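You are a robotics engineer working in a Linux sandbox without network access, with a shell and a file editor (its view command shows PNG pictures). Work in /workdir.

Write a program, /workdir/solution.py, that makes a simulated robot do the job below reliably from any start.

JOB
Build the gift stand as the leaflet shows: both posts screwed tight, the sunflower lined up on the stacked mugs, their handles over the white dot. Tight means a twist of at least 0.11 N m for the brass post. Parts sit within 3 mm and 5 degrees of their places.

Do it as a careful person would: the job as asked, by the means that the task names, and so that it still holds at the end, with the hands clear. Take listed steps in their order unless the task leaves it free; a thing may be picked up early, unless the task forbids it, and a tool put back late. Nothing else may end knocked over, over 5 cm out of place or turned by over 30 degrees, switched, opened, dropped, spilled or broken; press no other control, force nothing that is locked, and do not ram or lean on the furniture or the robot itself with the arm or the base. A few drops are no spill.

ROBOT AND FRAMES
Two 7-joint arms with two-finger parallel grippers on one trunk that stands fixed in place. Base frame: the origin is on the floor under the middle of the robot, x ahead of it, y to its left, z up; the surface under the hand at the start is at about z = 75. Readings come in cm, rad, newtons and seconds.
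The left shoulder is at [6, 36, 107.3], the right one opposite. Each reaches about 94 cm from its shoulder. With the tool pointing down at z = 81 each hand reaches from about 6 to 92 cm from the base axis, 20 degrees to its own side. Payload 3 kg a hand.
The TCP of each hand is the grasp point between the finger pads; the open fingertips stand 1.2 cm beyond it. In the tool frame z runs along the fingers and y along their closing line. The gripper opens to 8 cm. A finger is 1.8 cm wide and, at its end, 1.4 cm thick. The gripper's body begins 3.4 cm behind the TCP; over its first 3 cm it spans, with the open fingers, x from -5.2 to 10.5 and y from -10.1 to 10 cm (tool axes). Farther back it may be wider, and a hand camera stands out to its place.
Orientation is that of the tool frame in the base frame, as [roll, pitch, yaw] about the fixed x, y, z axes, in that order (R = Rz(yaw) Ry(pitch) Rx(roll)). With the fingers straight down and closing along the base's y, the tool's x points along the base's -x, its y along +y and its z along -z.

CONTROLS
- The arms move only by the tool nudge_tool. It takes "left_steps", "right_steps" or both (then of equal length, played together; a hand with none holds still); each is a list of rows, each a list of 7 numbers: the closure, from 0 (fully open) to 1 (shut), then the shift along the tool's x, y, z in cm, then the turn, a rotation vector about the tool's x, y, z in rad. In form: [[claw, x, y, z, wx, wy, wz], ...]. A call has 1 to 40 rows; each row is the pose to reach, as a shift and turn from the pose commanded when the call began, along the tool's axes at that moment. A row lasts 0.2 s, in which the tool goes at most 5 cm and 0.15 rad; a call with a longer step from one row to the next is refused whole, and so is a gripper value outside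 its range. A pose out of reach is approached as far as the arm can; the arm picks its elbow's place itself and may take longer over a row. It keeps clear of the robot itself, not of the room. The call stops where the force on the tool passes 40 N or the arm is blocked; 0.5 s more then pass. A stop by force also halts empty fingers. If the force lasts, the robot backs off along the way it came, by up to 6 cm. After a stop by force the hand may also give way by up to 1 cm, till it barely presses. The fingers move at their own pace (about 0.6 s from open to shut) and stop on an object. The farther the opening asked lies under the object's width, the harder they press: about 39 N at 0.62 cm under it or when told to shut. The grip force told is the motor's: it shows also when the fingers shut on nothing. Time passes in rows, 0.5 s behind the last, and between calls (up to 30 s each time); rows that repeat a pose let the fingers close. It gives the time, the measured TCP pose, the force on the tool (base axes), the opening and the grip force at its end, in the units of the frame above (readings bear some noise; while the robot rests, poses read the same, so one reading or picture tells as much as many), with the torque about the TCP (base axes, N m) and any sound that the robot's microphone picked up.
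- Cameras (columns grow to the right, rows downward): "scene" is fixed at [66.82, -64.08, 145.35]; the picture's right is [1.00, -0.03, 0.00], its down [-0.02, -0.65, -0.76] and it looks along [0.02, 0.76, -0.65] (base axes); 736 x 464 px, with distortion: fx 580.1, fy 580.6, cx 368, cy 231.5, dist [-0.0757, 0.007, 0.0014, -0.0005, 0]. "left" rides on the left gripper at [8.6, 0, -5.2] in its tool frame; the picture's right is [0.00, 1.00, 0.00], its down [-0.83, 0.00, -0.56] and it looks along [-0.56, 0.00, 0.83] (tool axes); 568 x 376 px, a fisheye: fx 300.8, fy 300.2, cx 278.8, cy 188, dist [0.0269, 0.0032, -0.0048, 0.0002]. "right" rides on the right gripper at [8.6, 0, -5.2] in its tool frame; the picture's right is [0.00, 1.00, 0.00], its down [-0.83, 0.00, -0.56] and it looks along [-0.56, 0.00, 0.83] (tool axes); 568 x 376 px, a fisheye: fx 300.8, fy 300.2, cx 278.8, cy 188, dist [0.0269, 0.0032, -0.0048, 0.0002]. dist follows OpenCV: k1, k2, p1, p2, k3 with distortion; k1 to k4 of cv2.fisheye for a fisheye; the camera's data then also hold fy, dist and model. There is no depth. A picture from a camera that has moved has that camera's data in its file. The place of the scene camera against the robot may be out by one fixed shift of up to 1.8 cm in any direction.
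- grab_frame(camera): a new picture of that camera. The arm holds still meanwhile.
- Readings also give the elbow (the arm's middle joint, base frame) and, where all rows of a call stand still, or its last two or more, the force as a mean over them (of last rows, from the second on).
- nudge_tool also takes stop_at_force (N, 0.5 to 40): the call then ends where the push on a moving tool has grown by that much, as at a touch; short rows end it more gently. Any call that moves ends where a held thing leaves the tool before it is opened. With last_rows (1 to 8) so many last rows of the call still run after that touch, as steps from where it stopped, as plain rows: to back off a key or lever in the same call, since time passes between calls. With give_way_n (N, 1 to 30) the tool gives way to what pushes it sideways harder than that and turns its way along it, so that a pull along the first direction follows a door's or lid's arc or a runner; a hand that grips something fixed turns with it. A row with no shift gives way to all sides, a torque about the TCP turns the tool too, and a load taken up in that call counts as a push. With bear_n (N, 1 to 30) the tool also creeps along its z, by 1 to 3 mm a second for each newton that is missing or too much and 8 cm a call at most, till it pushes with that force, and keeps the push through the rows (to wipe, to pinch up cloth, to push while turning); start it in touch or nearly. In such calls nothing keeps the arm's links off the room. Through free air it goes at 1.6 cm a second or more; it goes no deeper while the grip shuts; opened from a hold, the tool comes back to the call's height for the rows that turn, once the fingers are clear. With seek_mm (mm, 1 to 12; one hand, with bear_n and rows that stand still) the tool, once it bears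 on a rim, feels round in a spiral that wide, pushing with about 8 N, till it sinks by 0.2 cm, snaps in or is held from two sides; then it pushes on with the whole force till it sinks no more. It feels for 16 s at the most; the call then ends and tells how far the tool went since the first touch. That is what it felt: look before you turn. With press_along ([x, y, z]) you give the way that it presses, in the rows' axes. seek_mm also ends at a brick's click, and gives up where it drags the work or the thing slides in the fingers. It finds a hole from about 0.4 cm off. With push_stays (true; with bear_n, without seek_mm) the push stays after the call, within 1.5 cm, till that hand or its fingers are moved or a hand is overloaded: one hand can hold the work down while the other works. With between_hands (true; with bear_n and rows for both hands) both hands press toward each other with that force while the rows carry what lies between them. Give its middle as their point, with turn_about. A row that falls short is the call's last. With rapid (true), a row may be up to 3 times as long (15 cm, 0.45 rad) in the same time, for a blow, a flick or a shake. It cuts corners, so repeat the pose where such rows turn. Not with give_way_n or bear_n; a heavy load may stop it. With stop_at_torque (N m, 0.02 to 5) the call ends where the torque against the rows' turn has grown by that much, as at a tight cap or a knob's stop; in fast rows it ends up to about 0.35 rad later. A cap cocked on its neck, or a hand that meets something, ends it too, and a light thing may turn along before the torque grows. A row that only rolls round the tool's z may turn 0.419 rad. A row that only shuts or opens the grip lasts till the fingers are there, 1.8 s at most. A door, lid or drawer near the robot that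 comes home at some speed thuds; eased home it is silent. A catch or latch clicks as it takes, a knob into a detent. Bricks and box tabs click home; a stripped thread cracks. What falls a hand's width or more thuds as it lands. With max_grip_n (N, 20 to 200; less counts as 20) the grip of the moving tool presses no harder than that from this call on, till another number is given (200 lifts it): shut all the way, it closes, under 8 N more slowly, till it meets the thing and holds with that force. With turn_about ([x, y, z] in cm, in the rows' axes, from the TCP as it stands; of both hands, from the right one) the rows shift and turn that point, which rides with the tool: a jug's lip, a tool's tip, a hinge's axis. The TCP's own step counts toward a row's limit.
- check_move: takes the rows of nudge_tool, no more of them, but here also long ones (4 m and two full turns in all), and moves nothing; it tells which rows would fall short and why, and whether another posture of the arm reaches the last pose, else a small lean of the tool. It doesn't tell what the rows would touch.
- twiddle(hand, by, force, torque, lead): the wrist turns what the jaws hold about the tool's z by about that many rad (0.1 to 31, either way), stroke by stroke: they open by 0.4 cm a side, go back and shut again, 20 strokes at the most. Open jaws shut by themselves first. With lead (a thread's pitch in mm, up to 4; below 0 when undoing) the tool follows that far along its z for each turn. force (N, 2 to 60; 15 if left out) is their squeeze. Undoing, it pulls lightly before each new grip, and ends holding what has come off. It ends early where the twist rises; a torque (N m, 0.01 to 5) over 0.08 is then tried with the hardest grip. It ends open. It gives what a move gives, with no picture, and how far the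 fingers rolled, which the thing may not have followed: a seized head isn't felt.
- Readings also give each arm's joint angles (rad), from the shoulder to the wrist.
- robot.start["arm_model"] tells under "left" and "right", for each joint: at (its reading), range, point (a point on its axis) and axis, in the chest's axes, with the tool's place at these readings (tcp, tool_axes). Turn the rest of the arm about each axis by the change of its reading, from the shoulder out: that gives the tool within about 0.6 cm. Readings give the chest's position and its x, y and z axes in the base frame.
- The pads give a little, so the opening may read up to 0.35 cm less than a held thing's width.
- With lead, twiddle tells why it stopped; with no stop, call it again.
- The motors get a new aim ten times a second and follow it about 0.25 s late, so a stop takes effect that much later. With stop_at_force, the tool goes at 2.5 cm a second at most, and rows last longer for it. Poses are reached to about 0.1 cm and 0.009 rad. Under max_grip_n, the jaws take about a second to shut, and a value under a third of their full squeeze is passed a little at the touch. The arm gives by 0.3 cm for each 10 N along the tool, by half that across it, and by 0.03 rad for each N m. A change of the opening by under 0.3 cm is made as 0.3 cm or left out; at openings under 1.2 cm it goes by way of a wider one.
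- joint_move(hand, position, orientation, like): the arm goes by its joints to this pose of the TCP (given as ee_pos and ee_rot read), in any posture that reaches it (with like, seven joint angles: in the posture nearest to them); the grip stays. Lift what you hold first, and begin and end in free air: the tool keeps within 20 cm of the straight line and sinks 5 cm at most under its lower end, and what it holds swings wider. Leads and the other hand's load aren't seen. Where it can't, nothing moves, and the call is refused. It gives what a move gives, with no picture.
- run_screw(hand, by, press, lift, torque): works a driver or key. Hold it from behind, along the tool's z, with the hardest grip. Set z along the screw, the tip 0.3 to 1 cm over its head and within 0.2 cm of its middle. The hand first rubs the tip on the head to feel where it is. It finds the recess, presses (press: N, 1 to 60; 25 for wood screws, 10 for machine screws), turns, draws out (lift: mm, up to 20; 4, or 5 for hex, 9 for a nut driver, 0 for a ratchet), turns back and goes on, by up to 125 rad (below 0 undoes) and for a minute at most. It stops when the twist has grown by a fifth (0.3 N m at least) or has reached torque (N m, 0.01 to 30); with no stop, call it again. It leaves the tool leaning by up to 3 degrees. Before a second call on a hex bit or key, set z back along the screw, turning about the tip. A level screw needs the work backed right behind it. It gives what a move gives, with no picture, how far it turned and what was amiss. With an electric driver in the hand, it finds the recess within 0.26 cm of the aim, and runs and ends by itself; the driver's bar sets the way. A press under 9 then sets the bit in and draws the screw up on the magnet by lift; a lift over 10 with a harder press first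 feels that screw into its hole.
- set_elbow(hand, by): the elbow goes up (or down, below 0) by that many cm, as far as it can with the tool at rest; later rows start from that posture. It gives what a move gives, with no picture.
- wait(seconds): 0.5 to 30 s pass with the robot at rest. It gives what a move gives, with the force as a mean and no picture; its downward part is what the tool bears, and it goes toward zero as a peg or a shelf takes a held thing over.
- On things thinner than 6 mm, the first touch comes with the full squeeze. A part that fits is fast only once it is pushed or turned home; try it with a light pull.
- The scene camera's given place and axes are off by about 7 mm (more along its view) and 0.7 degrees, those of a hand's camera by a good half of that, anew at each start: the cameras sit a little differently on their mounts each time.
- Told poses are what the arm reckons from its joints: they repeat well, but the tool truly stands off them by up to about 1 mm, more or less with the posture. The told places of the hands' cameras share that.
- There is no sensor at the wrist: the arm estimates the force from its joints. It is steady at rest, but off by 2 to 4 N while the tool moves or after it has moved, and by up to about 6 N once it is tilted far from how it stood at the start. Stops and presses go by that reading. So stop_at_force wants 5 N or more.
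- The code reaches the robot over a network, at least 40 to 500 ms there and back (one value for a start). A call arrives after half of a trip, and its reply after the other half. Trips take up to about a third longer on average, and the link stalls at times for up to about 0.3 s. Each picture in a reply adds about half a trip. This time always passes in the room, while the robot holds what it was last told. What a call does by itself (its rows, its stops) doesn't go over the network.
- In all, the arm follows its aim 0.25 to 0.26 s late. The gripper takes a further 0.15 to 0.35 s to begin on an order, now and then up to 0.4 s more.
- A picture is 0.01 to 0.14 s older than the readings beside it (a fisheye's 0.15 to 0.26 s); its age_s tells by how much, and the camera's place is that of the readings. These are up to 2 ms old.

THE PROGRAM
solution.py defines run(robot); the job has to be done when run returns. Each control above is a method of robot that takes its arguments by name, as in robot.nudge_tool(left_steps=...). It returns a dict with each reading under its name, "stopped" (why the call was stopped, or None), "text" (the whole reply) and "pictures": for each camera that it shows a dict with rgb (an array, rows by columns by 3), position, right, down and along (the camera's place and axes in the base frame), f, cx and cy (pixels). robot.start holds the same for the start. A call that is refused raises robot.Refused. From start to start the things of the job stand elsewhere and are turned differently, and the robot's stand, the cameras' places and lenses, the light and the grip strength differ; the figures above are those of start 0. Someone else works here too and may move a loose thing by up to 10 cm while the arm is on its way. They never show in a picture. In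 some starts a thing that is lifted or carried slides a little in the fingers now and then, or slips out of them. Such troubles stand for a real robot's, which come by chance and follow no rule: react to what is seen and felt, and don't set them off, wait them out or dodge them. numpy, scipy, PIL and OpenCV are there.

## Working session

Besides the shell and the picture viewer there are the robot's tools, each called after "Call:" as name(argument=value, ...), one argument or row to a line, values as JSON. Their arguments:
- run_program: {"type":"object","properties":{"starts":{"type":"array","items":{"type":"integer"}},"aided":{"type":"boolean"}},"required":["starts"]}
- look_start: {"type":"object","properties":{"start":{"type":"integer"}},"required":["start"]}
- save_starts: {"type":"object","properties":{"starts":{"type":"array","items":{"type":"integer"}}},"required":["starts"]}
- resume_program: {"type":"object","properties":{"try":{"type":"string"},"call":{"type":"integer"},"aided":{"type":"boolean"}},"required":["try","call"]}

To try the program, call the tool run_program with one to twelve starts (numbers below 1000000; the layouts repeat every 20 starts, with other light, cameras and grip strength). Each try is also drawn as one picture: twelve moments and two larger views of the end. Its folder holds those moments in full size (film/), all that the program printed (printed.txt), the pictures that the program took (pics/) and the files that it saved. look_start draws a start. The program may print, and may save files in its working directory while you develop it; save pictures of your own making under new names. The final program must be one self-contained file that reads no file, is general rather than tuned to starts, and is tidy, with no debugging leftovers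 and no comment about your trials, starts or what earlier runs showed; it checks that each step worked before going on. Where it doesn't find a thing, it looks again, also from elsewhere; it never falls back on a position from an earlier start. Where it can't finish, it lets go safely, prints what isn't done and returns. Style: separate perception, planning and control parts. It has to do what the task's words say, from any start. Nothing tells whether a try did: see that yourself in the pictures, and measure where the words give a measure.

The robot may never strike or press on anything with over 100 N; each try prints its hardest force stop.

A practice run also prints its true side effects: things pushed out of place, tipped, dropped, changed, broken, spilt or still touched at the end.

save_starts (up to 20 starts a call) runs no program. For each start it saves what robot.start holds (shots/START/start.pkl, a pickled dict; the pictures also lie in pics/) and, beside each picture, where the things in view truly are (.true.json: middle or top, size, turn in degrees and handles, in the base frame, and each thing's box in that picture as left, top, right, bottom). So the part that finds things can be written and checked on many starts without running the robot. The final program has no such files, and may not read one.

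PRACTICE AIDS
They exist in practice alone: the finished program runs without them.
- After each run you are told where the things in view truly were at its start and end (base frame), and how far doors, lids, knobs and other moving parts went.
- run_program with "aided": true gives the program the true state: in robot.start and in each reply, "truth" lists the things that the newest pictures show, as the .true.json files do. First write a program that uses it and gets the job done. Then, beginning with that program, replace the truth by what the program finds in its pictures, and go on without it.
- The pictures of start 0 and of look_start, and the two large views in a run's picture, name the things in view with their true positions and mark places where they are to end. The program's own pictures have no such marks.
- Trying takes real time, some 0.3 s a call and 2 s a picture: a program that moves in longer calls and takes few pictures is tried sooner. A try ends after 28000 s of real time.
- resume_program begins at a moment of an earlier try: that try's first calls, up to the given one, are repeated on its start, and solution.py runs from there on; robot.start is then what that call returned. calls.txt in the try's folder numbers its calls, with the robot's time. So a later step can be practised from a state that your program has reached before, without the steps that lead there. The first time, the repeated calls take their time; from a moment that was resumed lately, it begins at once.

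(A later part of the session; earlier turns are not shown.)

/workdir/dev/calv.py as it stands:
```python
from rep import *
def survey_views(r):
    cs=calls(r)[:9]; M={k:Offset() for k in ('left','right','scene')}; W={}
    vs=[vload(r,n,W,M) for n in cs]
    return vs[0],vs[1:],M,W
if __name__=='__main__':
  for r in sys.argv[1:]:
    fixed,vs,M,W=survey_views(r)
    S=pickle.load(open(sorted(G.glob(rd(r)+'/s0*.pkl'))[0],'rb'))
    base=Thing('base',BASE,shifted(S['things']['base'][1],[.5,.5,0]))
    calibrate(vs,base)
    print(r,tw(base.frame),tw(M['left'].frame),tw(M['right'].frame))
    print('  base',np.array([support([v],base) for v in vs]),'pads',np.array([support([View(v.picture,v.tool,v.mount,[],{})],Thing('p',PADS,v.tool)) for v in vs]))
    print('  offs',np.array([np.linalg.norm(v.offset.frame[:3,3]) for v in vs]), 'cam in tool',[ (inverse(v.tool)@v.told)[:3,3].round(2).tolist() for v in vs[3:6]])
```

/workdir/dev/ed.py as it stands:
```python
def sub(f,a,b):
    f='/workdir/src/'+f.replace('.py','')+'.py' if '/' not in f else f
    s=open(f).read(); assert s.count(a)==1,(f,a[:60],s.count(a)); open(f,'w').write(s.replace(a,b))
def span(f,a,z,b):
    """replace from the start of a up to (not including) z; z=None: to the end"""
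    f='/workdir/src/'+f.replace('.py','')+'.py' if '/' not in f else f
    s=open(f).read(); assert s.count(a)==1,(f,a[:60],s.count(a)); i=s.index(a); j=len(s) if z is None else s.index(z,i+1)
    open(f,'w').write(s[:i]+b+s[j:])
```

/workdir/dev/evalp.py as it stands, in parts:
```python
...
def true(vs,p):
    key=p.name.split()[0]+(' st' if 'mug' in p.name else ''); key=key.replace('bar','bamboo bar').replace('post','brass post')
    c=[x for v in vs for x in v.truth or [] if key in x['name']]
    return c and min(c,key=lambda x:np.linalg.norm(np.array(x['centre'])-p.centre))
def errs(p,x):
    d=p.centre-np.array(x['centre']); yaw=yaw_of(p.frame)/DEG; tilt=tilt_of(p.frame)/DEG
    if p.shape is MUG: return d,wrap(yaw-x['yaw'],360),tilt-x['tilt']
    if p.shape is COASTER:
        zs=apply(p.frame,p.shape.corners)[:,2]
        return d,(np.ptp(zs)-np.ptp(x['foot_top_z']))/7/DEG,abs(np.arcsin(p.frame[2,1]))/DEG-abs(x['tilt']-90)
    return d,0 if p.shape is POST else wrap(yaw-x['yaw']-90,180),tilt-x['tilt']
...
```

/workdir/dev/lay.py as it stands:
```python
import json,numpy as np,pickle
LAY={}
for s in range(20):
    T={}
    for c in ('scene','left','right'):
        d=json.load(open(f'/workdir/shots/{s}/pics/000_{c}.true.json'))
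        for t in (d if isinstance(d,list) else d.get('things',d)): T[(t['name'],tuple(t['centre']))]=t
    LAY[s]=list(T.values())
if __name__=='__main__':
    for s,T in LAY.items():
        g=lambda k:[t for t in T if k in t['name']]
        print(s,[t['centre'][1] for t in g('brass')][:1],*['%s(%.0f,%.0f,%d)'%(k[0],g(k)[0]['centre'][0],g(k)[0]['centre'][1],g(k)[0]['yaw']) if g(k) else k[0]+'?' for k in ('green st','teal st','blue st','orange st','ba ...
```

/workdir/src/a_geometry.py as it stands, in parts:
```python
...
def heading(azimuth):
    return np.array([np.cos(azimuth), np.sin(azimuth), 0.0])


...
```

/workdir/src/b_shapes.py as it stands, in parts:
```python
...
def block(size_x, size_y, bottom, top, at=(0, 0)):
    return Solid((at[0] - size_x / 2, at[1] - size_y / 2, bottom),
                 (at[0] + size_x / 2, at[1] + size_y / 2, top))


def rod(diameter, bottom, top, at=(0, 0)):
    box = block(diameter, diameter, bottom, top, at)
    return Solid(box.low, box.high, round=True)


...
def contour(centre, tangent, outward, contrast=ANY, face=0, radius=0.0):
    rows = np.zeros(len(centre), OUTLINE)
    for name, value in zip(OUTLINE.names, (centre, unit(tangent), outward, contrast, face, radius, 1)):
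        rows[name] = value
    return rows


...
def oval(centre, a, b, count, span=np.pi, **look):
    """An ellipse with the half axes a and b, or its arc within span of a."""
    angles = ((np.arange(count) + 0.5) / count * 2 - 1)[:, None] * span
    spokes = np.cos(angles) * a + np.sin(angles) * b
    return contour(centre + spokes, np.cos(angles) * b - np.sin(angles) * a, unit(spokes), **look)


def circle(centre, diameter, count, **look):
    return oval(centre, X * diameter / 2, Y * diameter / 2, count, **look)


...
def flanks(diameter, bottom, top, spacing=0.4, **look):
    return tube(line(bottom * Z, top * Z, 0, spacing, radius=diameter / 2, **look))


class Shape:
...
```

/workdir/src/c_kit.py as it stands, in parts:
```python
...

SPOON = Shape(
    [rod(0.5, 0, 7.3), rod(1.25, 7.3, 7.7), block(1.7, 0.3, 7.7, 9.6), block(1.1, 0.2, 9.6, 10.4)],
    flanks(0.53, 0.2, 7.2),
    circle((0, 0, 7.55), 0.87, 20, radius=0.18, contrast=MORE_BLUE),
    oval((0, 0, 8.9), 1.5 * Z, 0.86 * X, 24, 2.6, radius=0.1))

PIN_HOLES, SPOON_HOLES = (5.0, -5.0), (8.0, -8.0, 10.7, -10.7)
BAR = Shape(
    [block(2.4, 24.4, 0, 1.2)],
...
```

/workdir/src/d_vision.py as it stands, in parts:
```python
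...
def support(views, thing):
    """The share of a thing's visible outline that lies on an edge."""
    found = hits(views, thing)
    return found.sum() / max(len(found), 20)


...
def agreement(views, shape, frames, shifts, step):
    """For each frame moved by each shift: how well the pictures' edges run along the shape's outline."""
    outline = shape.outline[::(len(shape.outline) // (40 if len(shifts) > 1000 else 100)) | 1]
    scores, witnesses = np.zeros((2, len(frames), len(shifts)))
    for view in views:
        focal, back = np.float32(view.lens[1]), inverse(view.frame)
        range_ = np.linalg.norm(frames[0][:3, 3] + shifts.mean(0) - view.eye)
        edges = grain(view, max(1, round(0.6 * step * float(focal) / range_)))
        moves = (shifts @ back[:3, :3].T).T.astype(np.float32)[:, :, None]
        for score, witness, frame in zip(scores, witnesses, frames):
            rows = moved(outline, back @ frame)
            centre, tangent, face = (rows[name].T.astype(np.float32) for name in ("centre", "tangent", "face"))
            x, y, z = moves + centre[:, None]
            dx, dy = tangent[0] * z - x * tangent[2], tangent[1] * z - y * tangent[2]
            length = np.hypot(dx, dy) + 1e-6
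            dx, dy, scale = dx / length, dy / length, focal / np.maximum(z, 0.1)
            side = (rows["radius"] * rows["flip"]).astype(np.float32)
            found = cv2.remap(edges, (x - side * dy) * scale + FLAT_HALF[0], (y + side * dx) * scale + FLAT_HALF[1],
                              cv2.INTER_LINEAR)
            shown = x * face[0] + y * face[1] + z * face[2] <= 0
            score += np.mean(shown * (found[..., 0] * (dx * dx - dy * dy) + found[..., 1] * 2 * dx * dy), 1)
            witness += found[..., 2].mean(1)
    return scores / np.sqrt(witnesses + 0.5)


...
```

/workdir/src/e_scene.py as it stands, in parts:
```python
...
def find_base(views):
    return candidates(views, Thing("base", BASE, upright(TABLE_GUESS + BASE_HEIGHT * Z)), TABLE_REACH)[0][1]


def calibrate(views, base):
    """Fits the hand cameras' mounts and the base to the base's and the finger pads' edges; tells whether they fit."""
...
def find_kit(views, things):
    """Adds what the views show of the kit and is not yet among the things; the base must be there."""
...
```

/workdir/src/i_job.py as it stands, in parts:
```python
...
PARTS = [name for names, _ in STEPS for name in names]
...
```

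```bash
cd /workdir && cat dev/hooks.py dev/fake.py dev/evalp.py dev/rep.py dev/lib.py dev/mk.py dev/ed.py dev/lg.sh dev/putv.py dev/see.py; ls runs
```

```text
# ---- dev hooks
import pickle, time, base64, traceback, zlib
np.set_printoptions(precision=2, suppress=True, linewidth=200)
def tw(f): return np.r_[f[:3, 3], rotvec_of(f) / DEG].round(2)
SHAPES = {k: v for k, v in list(globals().items()) if isinstance(v, Shape)}
def sname(sh): return next((k for k, v in SHAPES.items() if v is sh), None) or [(s.low, s.high, s.round) for s in sh.solids]
def unname(n): return SHAPES[n] if isinstance(n, str) else Shape([Solid(*s) for s in n])
class Spy:
    def __init__(s, robot): s.robot, s.n, s.t, s.truth, s.log = robot, CALL0, 0, None, open('log.txt', 'w')
    def __getattr__(s, k):
        f = getattr(s.robot, k)
        if k in ('start', 'Refused'): return f
        def call(**kw):
            s.n += 1
            r = f(**kw); s.text = [l for l in r.get('text', '').split('\n') if not l.startswith(('left_', 'right_', 'chest', 'time')) or 'angles' in l]; s.t = r.get('time_s', s.t); s.truth = r.get('truth') or s.truth
            side = next((x for x in ('left', 'right') if x + '_steps' in kw), None)
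            if k == 'check_move':
                if 'fall short' in r['text']: say('check:', r['text'][:300].replace('\n', ' '))
            elif side:
                rows = kw[side + '_steps']
                say('   ', side[0], len(rows), 'c%.2f' % rows[-1][0], {a: b for a, b in kw.items() if 'steps' not in a} or '', r[side + '_ee_pos'], 'F', r[side + '_force'], 'T', r[side + '_wrist_torque'], 'w', r[side + '_grip_width'], (r['stopped'] or '').replace('the force on the tool changed by as much as was asked; the commanded pose now lies on the row\'s line, as far along as the tool got', 'force'), *[l for l in r['text'].split('\n') if 'sound' in l or 'hear' in l])
            return r
        return call
def say(*a):
    print('#%d %.0fs' % (SPY.n, SPY.t), *a, file=SPY.log, flush=True)
def state(job):
    return dict(things={n: (sname(t.shape), t.frame) for n, t in job.things.items()}, mount=job.mount.frame, riding=[n for n, t in job.things.items() if isinstance(t.carrier, Thing)],
                rest={k: v for k, v in vars(job).items() if k not in ('robot', 'mount', 'hands', 'things', 'tried', 'loose_post')}, loose=job.loose_post and job.loose_post.name,
                hands={a.side: dict(mount=h.mount.frame, aim=h.aim, tool=h.frame, width=h.width, opening=h.opening, load=h.load and (h.load.name, h.load.local)) for a, h in job.hands.items()})
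def restore(job, S):
    job.things.update({n: Thing(n, unname(s), f) for n, (s, f) in S['things'].items()}); job.mount.frame = S['mount']; vars(job).update(S['rest'])
    for a, h in job.hands.items():
        d = S['hands'][a.side]; h.mount.frame, h.aim, h.opening = d['mount'], d['aim'], d['opening']
    for n in S.get('riding', []): job.things[n].ride(job.things['base'])
    job.placed = {n: next(q for _, qs in STEPS for q in qs if np.allclose(p, q)) for n, p in job.placed.items()}; job.loose_post = job.things.get(S.get('loose'))
def truth_of(t):
    key = t.name.split()[0] + (' st' if 'mug' in t.name else '')
    c = [x for x in SPY.truth or [] if key.replace('bar', 'bamboo bar').replace('post', 'brass post') in x['name']]
    if not c: return ''
    x = min(c, key=lambda x: np.linalg.norm(np.array(x['centre']) - t.centre))
    return 'TRUE %s yaw %s tilt %s z %s' % (x['centre'], x['yaw'], x.get('tilt'), x.get('foot_top_z'))
def hook(owner, name, before=None, after=None):
    f = owner[name] if isinstance(owner, dict) else getattr(owner, name)
    def g(*a, **k):
        x = before(*a, **k) if before else None
        r = f(*a, **k)
        if after: after(r, x, *a, **k)
        return r
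    owner.__setitem__(name, g) if isinstance(owner, dict) else setattr(owner, name, g)
def desc(a):
    R = a.tool[:3, :3]; f = R[:, 2]; up = R[:, 0] @ (unit(f * [1, 1, 0]) if np.hypot(*f[:2]) > .05 else X) > 0
    return '%s az%.0f p%.0f%s w%.1f s%.1f' % (a.arm.side[0], np.arctan2(*(f if np.hypot(*f[:2]) > .05 else R[:, 0])[1::-1]) / DEG, np.arccos(min(1, -f[2])) / DEG, 'U' if up else 'D', a.grasp.width, a.score)
def save_view(v, _, job, hand=None):
    pickle.dump(dict(pic=v.picture, cam=hand.arm.side if hand else 'scene', state=state(job), truth=SPY.truth), open('v%04d.pkl' % SPY.n, 'wb'))
def checkpoint(job, step):
    pickle.dump(state(job), open('s%04d.pkl' % SPY.n, 'wb')); say('STEP', STEPS[step][0][0], 'cpu %.0f' % time.process_time())
    if STOP_AT and STOP_AT in STEPS[step][0][0]: raise SystemError('dev stop')
hook(Job, 'look', None, save_view)
hook(Job, 'work_on', checkpoint)
hook(Job, 'approach', lambda j, p, a: say('approach', p.name, desc(a)))
hook(Job, 'put', lambda j, h, a, *r: say('put', h.load.name, desc(a), tw(a.frame), 'w', h.width))
hook(Job, 'draw_out', lambda j, b: say('draw_out'))
hook(Hand, 'lower', None, lambda r, _, h, g, s: say('lower', r, 'dz %.2f' % (h.frame[2, 3] - g[2, 3]), 'F', h.force))
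hook(globals(), 'track_released', None, lambda r, _, v, p, e: say('released', p.name, '%.2f' % r, 'off', np.r_[p.centre - p.at(e).centre, tw(inverse(e) @ p.frame)[3:]].round(2), truth_of(p)))
hook(globals(), 'find_kit', lambda v, t: set(t), lambda r, had, v, t: had != {'base'} and say('found', [(n, tw(t[n].frame)) for n in t if n not in had]))
hook(globals(), 'track_resting', lambda v, p, *a: p.frame, lambda r, f, v, p, *a: say('resting', p.name, '%.2f' % r, tw(p.frame), 'moved', tw(inverse(f) @ p.frame), truth_of(p)))
hook(globals(), 'track_held', lambda v, p: p.frame, lambda r, f, v, p: say('held', p.name, '%.2f' % r, tw(p.frame), 'moved', tw(inverse(f) @ p.frame), truth_of(p)))
hook(globals(), 'track_stand', None, lambda r, _, v, b: say('stand %.2f' % r, tw(b.frame), truth_of(b)))
hook(Hand, 'play', None, lambda r, _, h, p, *a, **k: r or h.stopped or say('SHORT', np.round(gap(p[-1], h.frame), 2), SPY.text))
TW = []
hook(Hand, 'stroke', None, lambda r, _, h, *a: TW.append('%.1f,%.1f,%.2f' % tuple(r)))
hook(Hand, 'tighten', lambda *a: TW.clear(), lambda r, _, h, p, g: say('tighten', r, len(p), 'drift', (h.aim[:3, 3] - min(p, key=lambda t: gap(t, h.aim)[1])[:3, 3]), *TW))
hook(Mishap, '__init__', lambda e, m, **k: (say('MISHAP', m), print('#%d' % SPY.n, 'MISHAP', m)))
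_survey, _run = Job.survey, run
def survey(job):
    if STATE: return restore(job, pickle.loads(zlib.decompress(base64.b64decode(STATE))))
    _survey(job)
    for n, t in job.things.items(): say(n, tw(t.frame))
    say('mounts', tw(job.mount.frame), *[tw(h.mount.frame) for h in job.hands.values()])
Job.survey = survey
def run(robot):
    global SPY
    SPY = Spy(robot)
    try: _run(SPY)
    except Exception as e: print(repr(e) if isinstance(e, (Mishap, SystemError)) else traceback.format_exc()[-700:])
    print('calls', SPY.n, 'time', SPY.t, 'cpu %.0f' % time.process_time())
# fake.py layouts... : job logic + planning against an ideal robot
from dry import *
import types
G=globals(); import lib
class Fake:
    class Refused(Exception): pass
    def __init__(s):
        s.p={a.side:parking(a,pose((50,30*a.sign,108),rot(Z*0)@TOOL_DOWN)) for a in ARMS}; s.w={'left':8.,'right':8.}; s.t=0; s.start=s.reply(); s.low=9
    def reply(s):
        r={'stopped':None,'text':''}
        for k,p in s.p.items(): r.update({k+'_ee_pos':p[:3,3],k+'_ee_rot':Rotation.from_matrix(p[:3,:3]).as_euler('xyz'),k+'_force':[0,0,0],k+'_wrist_torque':[0,0,.3*(s.w[k]<2.5)],k+'_grip_width':s.w[k]})
        return r
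    def nudge_tool(s,**kw):
        k='left' if 'left_steps' in kw else 'right'; rows=np.array(kw[k+'_steps']); assert len(rows)<=40
        d=np.diff(np.vstack([np.zeros(7),rows]),axis=0); assert np.linalg.norm(d[:,1:4],axis=1).max()<=5 and np.linalg.norm(d[:,4:],axis=1).max()<=.15,(np.linalg.norm(d[:,4:],axis=1).max())
        s.p[k]=s.p[k]@pose(rows[-1,1:4],rot(rows[-1,4:])); s.t+=.2*len(rows)+1
        s.w[k]=8*(1-rows[-1,0]) if rows[-1,0]<1 else (s.job.tried[-1][1].width-.1 if s.job.tried else 0)
        return s.reply()
    def wait(s,seconds): s.t+=seconds+.4; return s.reply()
    def check_move(s,**kw): s.t+=.4; return s.reply()
def trial(st,W=None):
    R=Fake(); job=R.job=Job(R); job.things.update(W or world(st)); out=[]; t0=time.time()
    job.things['leaflet']=Thing('leaflet',LEAFLET,pose((99,job.base.position[1],75),rot(Y*LEAFLET_LEAN)))
    job.area=job.room().area(); job.look=lambda hand=None: hand and hand.rest()
    def rel(v,p,e): p.frame=e; return 1
    lib.track_stand=lib.track_resting=lib.track_held=lambda *a:1; lib.track_released=rel
    carry,screw,draw=job.carry,job.screw,job.draw_out
    def c(p,w,seat):
        if seat is TABLE_SEAT or w.score<1.6 or '-v' in sys.argv: out.append('%s%s[%s > %s]'%(p.name,' STAGE@%s'%tw(w.put.frame)[[0,1,5]].round() if seat is TABLE_SEAT else '',desc(w.pick),desc(w.put)))
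        carry(p,w,seat)
    def d(b):
        p=b.position.copy(); r=draw(b); out.append('DRAG %s %s'%(r,(b.position-p).round(1))); return r
    job.carry,job.draw_out=c,d
    job.recover=lambda m: out.append('MISHAP '+str(m))
    try: job.build(); job.finish()
    except Mishap as m: out.append('FAIL '+str(m))
    print(st,'cpu',round(time.time()-t0),'sim',round(R.t),'; '.join(out).replace(' mug',''),flush=True)
if __name__=='__main__':
    for st in sys.argv[1:]:
        if st[0]!='-': trial(int(st))
# evalp.py kind [part] [runs] : redo tracking steps offline and compare with the truth
from putv import *
import re
def events(r):
    for l in open(rd(r)+'/log.txt'):
        m=re.match(r'#(\d+) \d+s (resting|held|released) (\w+(?: mug| \d)?) ',l)
        if m: yield int(m[1]),m[2],m[3]
def case(r,n,kind,name):
    cs=calls(r); n0=n-1 if n-1 in cs else n
    vs,W,_=pair(r,n0); vs=vs if n0<n else vs[:1]
    p=W[name]; B=W['base']
    if kind=='held':
        class H: frame=vs[0].tool
        p.ride(H)
    on=np.all(np.abs(apply(inverse(B.frame),p.centre)[:2])<(6.5,13.5))
    if on and kind!='resting': track_stand(vs,B)
    return vs,W,p,on
def true(vs,p):
    key=p.name.split()[0]+(' st' if 'mug' in p.name else ''); key=key.replace('bar','bamboo bar').replace('post','brass post')
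    c=[x for v in vs for x in v.truth or [] if key in x['name']]
    return c and min(c,key=lambda x:np.linalg.norm(np.array(x['centre'])-p.centre))
def errs(p,x):
    d=p.centre-np.array(x['centre']); yaw=yaw_of(p.frame)/DEG; tilt=tilt_of(p.frame)/DEG
    if p.shape is MUG: return d,wrap(yaw-x['yaw'],360),tilt-x['tilt']
    if p.shape is COASTER:
        zs=apply(p.frame,p.shape.corners)[:,2]
        return d,(np.ptp(zs)-np.ptp(x['foot_top_z']))/7/DEG,abs(np.arcsin(p.frame[2,1]))/DEG-abs(x['tilt']-90)
    return d,0 if p.shape is POST else wrap(yaw-x['yaw']-90,180),tilt-x['tilt']
def expected(W,p,on):
    B=W['base']
    if on:
        pl=min((B.frame@q for ns,qs in STEPS if p.name in ns for q in qs),key=lambda f:gap(f,p.frame)[0])
        yaw=yaw_of(pl) if p.shape not in (POST,BAR) else yaw_of(p.frame) if p.shape is POST else yaw_of(pl)+np.pi*round(wrap(yaw_of(p.frame)-yaw_of(pl))/np.pi)
        return upright(pl[:3,3]+HANDLING[p.shape].seat.rest*Z,yaw)
    return upright(p.position,yaw_of(p.frame))
RUNS=[os.path.basename(d) for d in sorted(G.glob('/workdir/runs/0*')) if os.path.basename(d)>='026' and os.path.exists(d+'/log.txt')]
def cases(kind,part='',runs=None):
    for r in runs or RUNS:
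        for n,k,name in events(r):
            if k==kind and part in name and not (r=='026_start0' or r=='026_start1' and n>52):
                c=case(r,n,k,name); x=true(c[0],c[2])
                if x and np.linalg.norm(np.array(x['centre'])-c[2].centre)<2.5: yield ('%s:%d %s'%(r.replace('_start','_'),n,name),x,*c)
if __name__=='__main__':
    kind=sys.argv[1]; E={}
    for tag,x,vs,W,p,on in cases(kind,sys.argv[2] if len(sys.argv)>2 else '',sys.argv[3:]):
        e0=errs(p,x)
        s=track_held(vs,p) if kind=='held' else track_resting(vs,p) if kind=='resting' else track_released(vs,p,expected(W,p,on))
        d,y,t=errs(p,x); E.setdefault(sname:=p.name.split()[-1] if p.shape is MUG else p.name.split()[0],[]).append((*d,y,t,s))
        if np.abs(d).max()>.27 or abs(y)>2.5 or abs(t)>2 or s<.45 or abs(e0[1])>2.5: print(tag,'s%.2f'%s,d,'yaw %.1f tilt %.1f'%(y,t),'| prior',e0[0],'%.1f %.1f'%e0[1:])
    for k,e in E.items(): e=np.array(e); print(k,len(e),'med',np.median(e,0),'mad',1.48*np.median(np.abs(e-np.median(e,0)),0))
from lib import *
import glob as G,os
SHAPES={k:v for k,v in list(globals().items()) if isinstance(v,Shape)}
def unname(n): return SHAPES[n] if isinstance(n,str) else Shape([Solid(*s) for s in n])
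def rd(r): return sorted(G.glob('/workdir/runs/%s*'%r))[0] if not os.path.isdir('/workdir/runs/'+r) else '/workdir/runs/'+r
def calls(r): return [int(os.path.basename(f)[1:5]) for f in sorted(G.glob(rd(r)+'/v*.pkl'))]
def vload(r,n,W=None,M=None):
    d=pickle.load(open(rd(r)+'/v%04d.pkl'%n,'rb')); S=d['state']
    if W is None: W={k:Thing(k,unname(s),f) for k,(s,f) in S['things'].items()}
    if os.path.exists(rd(r)+'/mount.pkl'): S['mount']=pickle.load(open(rd(r)+'/mount.pkl','rb'))
    arms=[p for a in ARMS for p in a.parts(S['hands'][a.side]['tool'],S['hands'][a.side]['width'])]
    m=M[d['cam']] if M else Offset(S['mount'] if d['cam']=='scene' else S['hands'][d['cam']]['mount'])
    v=View(d['pic'],None if d['cam']=='scene' else S['hands'][d['cam']]['tool'],m,arms,W); v.cam=d['cam']; v.S=S; v.truth=d['truth']
    return v
def resid(pairs,key=lambda r:(round(float(r['radius']),2),round(float(r['centre'][2])//1.0),r['face'].any()),reach=3):
    D={}
    for v,t in pairs:
        tr=trace(v,t)
        if not len(tr.points): continue
        m,c=nearest_edges(v,tr,reach); sc=np.linalg.norm(tr.points-v.eye,axis=1)/v.lens[1]
        for i,mi,ci,s in zip(tr.rows,m,c,sc): D.setdefault(key(t.shape.outline[i]),[]).append((mi*s,ci,mi))
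    for k in sorted(D):
        a=np.array(D[k]); g=a[a[:,1]>.3]
        print(k,len(a),'found %.2f'%(len(g)/len(a)),'med %.3f cm %.2f px'%(np.median(g[:,0]),np.median(g[:,2])) if len(g) else '',end=' | ')
    print()
import glob as _g, pickle, sys, time
for _f in sorted(_g.glob('/workdir/src/*.py')): exec(compile(open(_f).read(), _f, 'exec'))
np.set_printoptions(precision=2, suppress=True, linewidth=180)
def load(run, n): return pickle.load(open(_g.glob('/workdir/runs/%s*' % run)[0] + f'/{n}.pkl', 'rb'))
def bgr(im, g=0.75): return (255 * np.clip(im[:, :, ::-1], 0, 1) ** g).astype(np.uint8).copy()
def overlay(view, things, sc=3, crop=True, pad=15, size=None):
    trs = [trace(view, t) for t in things]
    px = np.concatenate([t.pixels for t in trs] + [view.project(t.surface()) for t in things if crop == 'all'])
    h, w = view.image.shape[:2]; x0, y0, x1, y1 = 0, 0, w, h
    if crop and len(px):
        x0, y0 = np.clip(px.min(0) - pad, 0, [w - 2, h - 2]).astype(int); x1, y1 = np.clip(px.max(0) + pad, [x0 + 1, y0 + 1], [w, h]).astype(int)
    if size: sc = min(size[0] / (x1 - x0), size[1] / (y1 - y0))
    im = cv2.resize(bgr(view.image[y0:y1, x0:x1]), None, fx=sc, fy=sc, interpolation=cv2.INTER_CUBIC)
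    for t in trs:
        if not len(t.points): continue
        m, c = nearest_edges(view, t, 2)
        for p, mi, ci in zip(t.pixels, m, c):
            q = ((p - [x0, y0] + 0.5) * sc - 0.5)
            cv2.circle(im, tuple((q * 16).astype(int).tolist()), 18, (0, 255, 0) if ci > 0.3 and abs(mi) < 0.9 else (0, 0, 255), -1, cv2.LINE_AA, 4)
    if size: im = np.pad(im, ((0, max(0, size[1] - im.shape[0])), (0, max(0, size[0] - im.shape[1])), (0, 0)))[:size[1], :size[0]]
    return im
def grid(view, o, a, b, ar, br, s=50, g=0.75, step=1):
    o, a, b = map(lambda x: np.array(x, float), (o, a, b))
    P = o + (ar[0] + np.arange(int((ar[1] - ar[0]) * s)) / s)[None, :, None] * a + (br[1] - np.arange(int((br[1] - br[0]) * s)) / s)[:, None, None] * b
    im = bgr(cv2.remap(view.image, view.project(P).astype(np.float32), None, cv2.INTER_CUBIC), g)
    for u in range(int(np.ceil(ar[0])), int(ar[1]) + 1, step):
        x = int(round((u - ar[0]) * s)); cv2.putText(im, str(u), (x + 2, 12), 0, 0.4, (0, 255, 255), 1)
        for v in range(int(np.ceil(br[0])), int(br[1]) + 1, step): cv2.drawMarker(im, (x, int(round((br[1] - v) * s))), (0, 0, 255), 0, 5, 1)
    for v in range(int(np.ceil(br[0])), int(br[1]) + 1, step): cv2.putText(im, str(v), (2, int((br[1] - v) * s) - 2), 0, 0.4, (0, 255, 255), 1)
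    return im
def hst(ims):
    h = max(i.shape[0] for i in ims); return np.hstack([np.pad(i, ((0, h - i.shape[0]), (0, 4), (0, 0))) for i in ims])
def vst(ims):
    w = max(i.shape[1] for i in ims); return np.vstack([np.pad(i, ((0, 4), (0, w - i.shape[1]), (0, 0))) for i in ims])
def sheet(ims, cols, name='a'): cv2.imwrite(f'/workdir/v/{name}.png', vst([hst(ims[i:i + cols]) for i in range(0, len(ims), cols)]))
def tw(f): return np.r_[f[:3, 3], rotvec_of(f) / DEG]
# mk.py [final] | [stop=name] [from=run:call] [extra=file]
import sys,glob,zlib,base64
A=dict(a.split('=') for a in sys.argv[1:] if '=' in a)
s=''.join(open(f).read() for f in sorted(glob.glob('/workdir/src/*.py')))
if 'final' not in sys.argv:
    st,call='',0
    if 'from' in A:
        r,call=A['from'].split(':'); call=int(call); st=base64.b64encode(zlib.compress(open(glob.glob('/workdir/runs/%s*'%r)[0]+'/s%04d.pkl'%call,'rb').read())).decode()
    s+='\nCALL0, STOP_AT, STATE = %d, %r, %r\n'%(call,A.get('stop'),st)+open('/workdir/dev/hooks.py').read()
    if 'extra' in A: s+=open(A['extra']).read()
compile(s,'solution.py','exec'); open('/workdir/solution.py','w').write(s)
def sub(f,a,b):
    f='/workdir/src/'+f.replace('.py','')+'.py' if '/' not in f else f
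    s=open(f).read(); assert s.count(a)==1,(f,a[:60],s.count(a)); open(f,'w').write(s.replace(a,b))
def span(f,a,z,b):
    """replace from the start of a up to (not including) z; z=None: to the end"""
    f='/workdir/src/'+f.replace('.py','')+'.py' if '/' not in f else f
    s=open(f).read(); assert s.count(a)==1,(f,a[:60],s.count(a)); i=s.index(a); j=len(s) if z is None else s.index(z,i+1)
    open(f,'w').write(s[:i]+b+s[j:])
#!/bin/bash
# lg.sh run : log without plain moves
cat /workdir/runs/$1*/log.txt | grep -v 's     [lr] ' | cut -c1-${2:-210}
# putv.py run call [call...] : redo the look over the seat (hand view at call, scene view at the next) and draw the result
from rep import *
def pair(r,n):
    cs=calls(r); i=cs.index(min(cs,key=lambda c:abs(c-n))); v=vload(r,cs[i]); W=v.things
    vs=[v]+([vload(r,cs[i+1],W)] if i+1<len(cs) and cs[i+1]==cs[i]+1 else [])
    for k in v.S['riding']: W[k].ride(W['base'])
    ld=v.S['hands'][v.cam]['load']
    return vs,W,(W[ld[0]] if ld else None)
if __name__=='__main__':
  ims=[]
  for a in sys.argv[2:]:
    vs,W,p=pair(sys.argv[1],int(a)); B=W['base']; b0=B.frame
    s=track_stand(vs,B); print(a,'stand %.2f'%s,tw(B.frame),tw(inverse(b0)@B.frame)[:3],end=' ')
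    if p: f=p.frame; s=track_held(vs,p); print(p.name,'%.2f'%s,tw(p.frame),tw(inverse(f)@p.frame),end='')
    print()
    for v in vs: ims.append(overlay(v,[t for t in W.values() if t is p or t is B or t.carrier is B],crop='all' if v.cam=='scene' else False,size=(568,376)))
  sheet(ims,4 if len(ims)>6 else 2 if len(ims)<5 else 3)
# see.py run call... [-s scale] : raw pictures of saved views
from rep import *
a=sys.argv[2:]; cs=calls(sys.argv[1]); ims=[]
for n in a:
    v=vload(sys.argv[1],min(cs,key=lambda c:abs(c-int(n)))); ims.append(cv2.resize(bgr(v.image),(568,376)))
sheet(ims,2 if len(ims)<5 else 3)
002_start1
003_start0
004_start0
005_start7
006_start0
007_start0
007_start1
007_start2
007_start3
008_start0
009_start0
010_start0
011_start0
012_start0
012_start1
012_start10
012_start15
012_start16
012_start3
012_start7
012_start8
013_start0
014_start1
014_start10
014_start15
014_start16
014_start19
014_start7
015_start0
016_start0
017_start0
018_start0
019_start0
020_start0
020_start2
021_start0
021_start2
022_start0
022_start2
023_start0
024_start2
025_start15
026_start0
026_start1
026_start10
026_start2
026_start4
026_start7
027_start0
027_start1
027_start10
027_start2
027_start5
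027_start7
```

```bash
cd /workdir && cp -r src /tmp/src_bak_1 && (time ./py dev/evalp.py resting) 2>&1 | cut -c1-170 | tail -40
```

```text
027_0:493 coaster 3 s0.61 [-0.03 -0.19 -0.04] yaw 0.4 tilt -5.8 | prior [-0.01 -0.14 -0.03] 0.4 -5.3
027_0:613 spoon 3 s0.65 [0.17 0.   0.01] yaw 3.9 tilt 0.7 | prior [0.05 0.06 0.01] 3.5 0.7
027_10:563 spoon 1 s0.78 [ 0.09  0.03 -0.04] yaw -2.9 tilt 0.2 | prior [ 0.04 -0.03 -0.03] -3.1 -0.2
027_2:392 orange mug s0.96 [ 0.01 -0.04 -0.08] yaw 0.1 tilt 0.4 | prior [ 0.59  0.16 -0.08] 44.1 0.4
027_2:399 orange mug s0.75 [-1.16  0.75 -0.08] yaw -101.3 tilt 0.4 | prior [ 0.33 -0.09 -0.08] 31.7 0.4
027_2:403 orange mug s0.92 [-0.11 -0.09 -0.07] yaw 0.4 tilt 0.4 | prior [-1.16  0.75 -0.08] -101.2 0.4
027_2:411 orange mug s0.89 [-0.1  -0.09 -0.07] yaw -2.8 tilt 0.4 | prior [-0.82  1.47 -0.08] -155.7 0.4
027_2:415 orange mug s0.99 [-0.03 -0.08 -0.07] yaw -0.3 tilt 0.4 | prior [-0.09 -0.09 -0.07] -2.8 0.4
027_2:594 spoon 4 s0.56 [ 0.14  0.04 -0.09] yaw 3.7 tilt 0.7 | prior [-0.   -0.   -0.08] 3.6 0.4
027_5:473 coaster 3 s0.65 [-0.05 -0.12 -0.15] yaw 0.6 tilt -4.9 | prior [-0.04 -0.07 -0.15] 0.5 -5.4
027_7:226 post 2 s0.46 [ 0.1  -0.12 -0.53] yaw 0.0 tilt 1.3 | prior [-0.22 -0.36 -0.54] 0.0 2.3
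027_7:362 green mug s0.93 [ 0.15  0.02 -0.02] yaw 9.4 tilt 0.5 | prior [ 0.13 -0.04 -0.02] 6.0 0.5
027_7:472 orange mug s0.77 [-0.06  0.12  0.04] yaw -7.6 tilt 0.3 | prior [-0.09  0.12  0.04] -8.3 0.3
post 20 med [ 0.03 -0.03 -0.05  0.    0.32  0.78] mad [0.03 0.04 0.02 0.   0.12 0.09]
mug 43 med [-0.03 -0.   -0.05  0.04  0.    0.98] mad [0.05 0.1  0.04 0.5  0.   0.02]
coaster 23 med [-0.01 -0.09 -0.04  0.27  0.14  0.77] mad [0.03 0.11 0.03 0.2  0.21 0.17]
bar 5 med [ 0.04  0.   -0.03  0.13  0.    0.97] mad [0.03 0.06 0.06 0.11 0.   0.08]
spoon 12 med [ 0.09  0.04 -0.05  0.58  0.39  0.77] mad [0.05 0.04 0.04 1.29 0.32 0.14]

real	1m25.531s
user	1m21.823s
sys	0m4.043s
```

```bash
cd /workdir && cat dev/surv.py dev/dry.py; grep -n "STEP" runs/027_start0/log.txt | cut -c1-60; tail -3 runs/027_start0/printed.txt
```

```text
# surv.py runs : redo the survey offline
from calv import *
import cProfile,pstats
for r in sys.argv[1:]:
    if r[0]=='-': continue
    pr=cProfile.Profile(); '-p' in sys.argv and pr.enable()
    t=time.time(); fixed,vs,M,W=survey_views(r); base=find_base([fixed]); t1=time.time()
    ok=calibrate(vs,base); W['base']=base; t2=time.time(); find_kit(vs,W)
    print(r,ok,'%.2f'%support(vs,base),len(W),'cpu %.0f %.0f %.0f'%(t1-t,t2-t1,time.time()-t2),[n for n in PARTS if n not in W],'min support',sorted((round(float(support(vs,W[n])),2),n) for n in PARTS if n in W)[:3])
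    if '-p' in sys.argv: pr.disable(); pstats.Stats(pr).sort_stats('tottime').print_stats(8)
from lib import *
from lay import LAY
def world(st):
    T=LAY[st]; g=lambda k:[t for t in T if k in t['name']]; s=g('brass')[0]['centre'][1]+17; W={}
    def add(n,sh,f): W[n]=Thing(n,sh,f)
    add('base',BASE,upright((81.9,3.5+s,77))); add('rest',BAR_REST,upright((71.75,3.5+s,75)))
    for (n,(sh,pn,ps,pl)),p in zip(RACKS.items(),((85.2,-17),(69.85,-17),(63.2,-4.03))):
        add(n,sh,upright((p[0],p[1]+s,75)))
        for i,q in enumerate(pl): add('%s %d'%(pn,i+1),ps,W[n].frame@pose(q))
    for n in MUG_HUES:
        t=g(n.split()[0]+' st')[0]; add(n,MUG,upright(np.r_[t['centre'][:2],75]-.85*heading(t['yaw']*DEG),t['yaw']*DEG))
    t=g('bamboo')[0]; add('bar',BAR,upright(np.r_[t['centre'][:2],t['foot_top_z'][0]],(t['yaw']+90)*DEG))
    return W
def desc(a):
    R=a.tool[:3,:3]; f=R[:,2]; up=R[:,0]@(unit(f*[1,1,0]) if np.hypot(*f[:2])>.05 else X)>0
    return '%s az%.0f p%.0f%s %.1f'%(a.arm.side[0],np.arctan2(*(f if np.hypot(*f[:2])>.05 else R[:,0])[1::-1])/DEG,np.arccos(-f[2])/DEG,'U' if up else 'D',a.score)
if __name__=='__main__':
  for st in map(int,sys.argv[1:]):
    W=world(st); B=W['base'].frame; t0=time.time(); out=[]
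    area=cv2.convexHull(np.concatenate([t.surface() for t in W.values()])[:,:2].astype(np.float32))[:,0]
    room=lambda n,*more:Room(75,[t for k,t in W.items() if k!=n]+list(more))
    def group(names,goals,lift,tilts=(0,),extra=(),only_stage=False):
        names=list(names); goals=list(goals)
        while names:
            sh=W[names[0]]
            P={n:Site(room(n),W[n],True) for n in names}
            G=[Site(room(names[0] if len(names)==1 else None,*extra),sh.at(g),False,lift,np.array(tilts)*DEG) for g in goals]
            best=[max(((tr.score,n,i,tr) for n in names for tr in itertools.islice(transfers(P[n],G[i]),1)),default=(-9,names[0],i,None),key=lambda x:x[0]) for i in range(len(goals))]
            sc,n,i,tr=min(best,key=lambda x:x[0])
            if only_stage:
                later=next(transfers(Site(room(n,*extra),W[n],True),G[i]),None)
                if later and later.score>1.2: return
                sc=-9
            if sc<1.3 and sh.shape in (MUG,BAR):
                so=max(itertools.islice(stopovers(P[n],G[i],area),4),default=None,key=lambda t:t.score)
                if so and so.score>sc+.3:
                    W[n].frame=so.put.frame; out.append('%s STAGE[%s > %s @%s]'%(n,desc(so.pick),desc(so.put),tw(W[n].frame)[[0,1,5]].round()))
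                    if only_stage: return
                    continue
            if sc<-8: out.append('%s FAIL(%d,%d)'%(n,len(P[n].leading(5)),len(G[i].leading(5))))
            else: out.append('%s[%s > %s]'%(n,desc(tr.pick),desc(tr.put)))
            if only_stage: return
            W[n].frame=goals.pop(i); names.remove(n)
    group(['post 1','post 2'],[B@pose((*p,0)) for p in STUDS],2)
    for k,n in enumerate(MUG_HUES): group([n],[B@upright((*RECESS,-.5+4.5*k),-np.pi/2)],1.5)
    CG=[B@pose((*p,-1.2)) for p in SLOTS]; BG=[B@pose((3.6,0,19.1))]
    group(['bar'],BG,2.5,(0,-3,-6),[Thing('c',COASTER,g) for g in CG],True)
    group(['coaster %d'%i for i in (1,2,3,4)],CG,2)
    group(['bar'],BG,2.5,(0,-3,-6))
    group(['spoon %d'%i for i in (1,2,3,4)],[B@pose((3.6,y,20.3-7.3)) for y in SPOON_HOLES],8.2)
    print(st,round(time.time()-t0),'; '.join(out).replace(' mug','').replace('coaster ','c').replace('spoon ','s'))
35:#41 67s STEP post 1 cpu 273
59:#66 153s STEP post 1 cpu 290
110:#159 371s STEP post 1 cpu 293
131:#182 411s STEP post 1 cpu 297
197:#305 666s STEP green mug cpu 300
221:#331 723s STEP teal mug cpu 314
243:#355 777s STEP blue mug cpu 332
264:#380 841s STEP blue mug cpu 352
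286:#403 893s STEP orange mug cpu 368
306:#424 937s STEP coaster 1 cpu 384
327:#446 988s STEP coaster 1 cpu 400
347:#467 1030s STEP coaster 1 cpu 408
368:#488 1068s STEP coaster 1 cpu 414
391:#514 1105s STEP coaster 1 cpu 422
412:#537 1145s STEP bar cpu 428
434:#561 1190s STEP spoon 1 cpu 435
455:#584 1237s STEP spoon 1 cpu 441
476:#606 1278s STEP spoon 1 cpu 447
497:#629 1329s STEP spoon 1 cpu 455
#488 MISHAP the coaster 3 sits off its place
The gift stand is built.
calls 653 time 1380.9 cpu 462
```

```bash
cd /workdir && cat py; cat dev/calv.py; (time ./py dev/surv.py 027_start0 -p) 2>&1 | cut -c1-150 | tail -24
```

```text
#!/bin/bash
cd /workdir; PYTHONPATH=$PYTHONPATH:/workdir/dev:/workdir OMP_NUM_THREADS=1 OPENBLAS_NUM_THREADS=1 exec python3 "$@"
from rep import *
def survey_views(r):
    cs=calls(r)[:9]; M={k:Offset() for k in ('left','right','scene')}; W={}
    vs=[vload(r,n,W,M) for n in cs]
    return vs[0],vs[1:],M,W
if __name__=='__main__':
  for r in sys.argv[1:]:
    fixed,vs,M,W=survey_views(r)
    S=pickle.load(open(sorted(G.glob(rd(r)+'/s0*.pkl'))[0],'rb'))
    base=Thing('base',BASE,shifted(S['things']['base'][1],[.5,.5,0]))
    calibrate(vs,base)
    print(r,tw(base.frame),tw(M['left'].frame),tw(M['right'].frame))
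    print('  base',np.array([support([v],base) for v in vs]),'pads',np.array([support([View(v.picture,v.tool,v.mount,[],{})],Thing('p',PADS,v.tool)) for v in vs]))
    print('  offs',np.array([np.linalg.norm(v.offset.frame[:3,3]) for v in vs]), 'cam in tool',[ (inverse(v.tool)@v.told)[:3,3].round(2).tolist() for v in vs[3:6]])
027_start0 True 1.00 21 cpu 5 4 182 [] min support [(0.43, 'coaster 2'), (0.51, 'coaster 3'), (0.53, 'coaster 1')]
         25598238 function calls (25585502 primitive calls) in 192.447 seconds

   Ordered by: internal time
   List reduced from 372 to 8 due to restriction <8>

   ncalls  tottime  percall  cumtime  percall filename:lineno(function)
      712   98.652    0.139  143.333    0.201 /workdir/src/d_vision.py:205(agreement)
    48420   27.806    0.001   27.806    0.001 {remap}
  1249098   10.736    0.000   10.736    0.000 {method 'reduce' of 'numpy.ufunc' objects}
   140757    5.118    0.000   13.225    0.000 /workdir/src/b_shapes.py:32(hides)
   353291    4.082    0.000    4.246    0.000 /workdir/src/a_geometry.py:59(apply)
   140757    2.865    0.000    2.865    0.000 {method 'sort' of 'numpy.ndarray' objects}



real	3m13.339s
user	3m18.579s
sys	0m7.454s
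```

```bash
cd /workdir && cat > /tmp/e1.py <<'EOF'
from ed import *
sub('d_vision',"(40 if len(shifts) > 1000 else 100)","(40 if len(shifts) > 500 else 100)")
sub('d_vision',"length = np.hypot(dx, dy) + 1e-6","length = np.sqrt(dx * dx + dy * dy) + 1e-6")
span('c_kit',"SPOON = Shape(","PIN_HOLES,",'''SPOON = Shape(
    [rod(0.57, 0, 7.2), rod(1.3, 7.2, 7.5), block(1.7, 0.3, 7.5, 9.6), block(1.1, 0.2, 9.6, 10.4)],
    contour([0.28 * Z] * 6, [heading(n * np.pi / 6) for n in range(6)], -Z, radius=0.28),
    flanks(0.57, 0.3, 7.1),
    *(circle(height * Z, 1.3, 16) for height in (7.2, 7.52)),
    oval((0, 0, 8.9), 1.5 * Z, 0.86 * X, 24, 2.6, radius=0.1))

''')
EOF
./py /tmp/e1.py && cat > dev/surv.py <<'EOF'
# surv.py runs : redo the survey offline
from calv import *
from evalp import true,errs
import cProfile,pstats
for r in sys.argv[1:]:
    if r[0]=='-': continue
    pr=cProfile.Profile(); '-p' in sys.argv and pr.enable()
    t=time.time(); fixed,vs,M,W=survey_views(r); base=find_base([fixed]); t1=time.time()
    ok=calibrate(vs,base); W['base']=base; t2=time.time(); find_kit(vs,W)
    bad=[]
    for n in PARTS:
        if n in W and (x:=true(vs,W[n])):
            d,y,tl=errs(W[n],x)
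            if np.abs(d).max()>.25 or abs(y)>2 or abs(tl)>2: bad.append('%s %s %.1f %.1f'%(n,d,y,tl))
    print(r,ok,'%.2f'%support(vs,base),len(W),'cpu %.0f'%(time.time()-t),[n for n in PARTS if n not in W],'min',sorted((round(float(support(vs,W[n])),2),n) for n in PARTS if n in W)[:1],bad,flush=True)
    if '-p' in sys.argv: pr.disable(); pstats.Stats(pr).sort_stats('tottime').print_stats(8)
EOF
(./py dev/surv.py 027_start0 027_start1 027_start2 027_start5 027_start7 027_start10 026_start4 025_start15 > /tmp/surv.txt 2>&1 &) ; ./py dev/evalp.py held spoon 2>&1 | cut -c1-150 | tail; ./py dev/evalp.py resting spoon 2>&1 | cut -c1-150 | tail -5;  ./py dev/evalp.py released spoon 2>&1 | cut -c1-150 | tail
```

```text
027_5:605 spoon 4 s0.89 [-0.23 -0.06  0.15] yaw 0.2 tilt 2.5 | prior [ 0.49 -0.04 -0.04] 0.2 0.2
spoon 13 med [ 0.08 -0.04  0.04  0.07  0.19  0.89] mad [0.06 0.04 0.04 0.49 0.37 0.04]
027_0:613 spoon 3 s0.76 [0.21 0.02 0.01] yaw 3.6 tilt 0.6 | prior [0.05 0.06 0.01] 3.5 0.7
027_10:563 spoon 1 s0.95 [ 0.16  0.02 -0.04] yaw -3.0 tilt -0.2 | prior [ 0.04 -0.03 -0.03] -3.1 -0.2
027_2:594 spoon 4 s0.77 [ 0.18  0.03 -0.08] yaw 3.7 tilt 0.2 | prior [-0.   -0.   -0.08] 3.6 0.4
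spoon 12 med [ 0.16  0.03 -0.05  0.24  0.18  0.85] mad [0.03 0.04 0.04 1.4  0.29 0.12]
027_5:589 spoon 1 s0.82 [-0.01  0.04  0.03] yaw -32.9 tilt 0.1 | prior [ 0.12 -0.09 -0.49] -32.9 0.1
027_5:639 spoon 2 s0.80 [ 0.07 -0.04  0.02] yaw -2.0 tilt 0.2 | prior [ 0.12 -0.08 -0.46] -2.6 0.3
spoon 10 med [ 0.07 -0.03  0.06 -0.29  0.29  0.82] mad [0.07 0.02 0.05 0.43 0.26 0.03]
```

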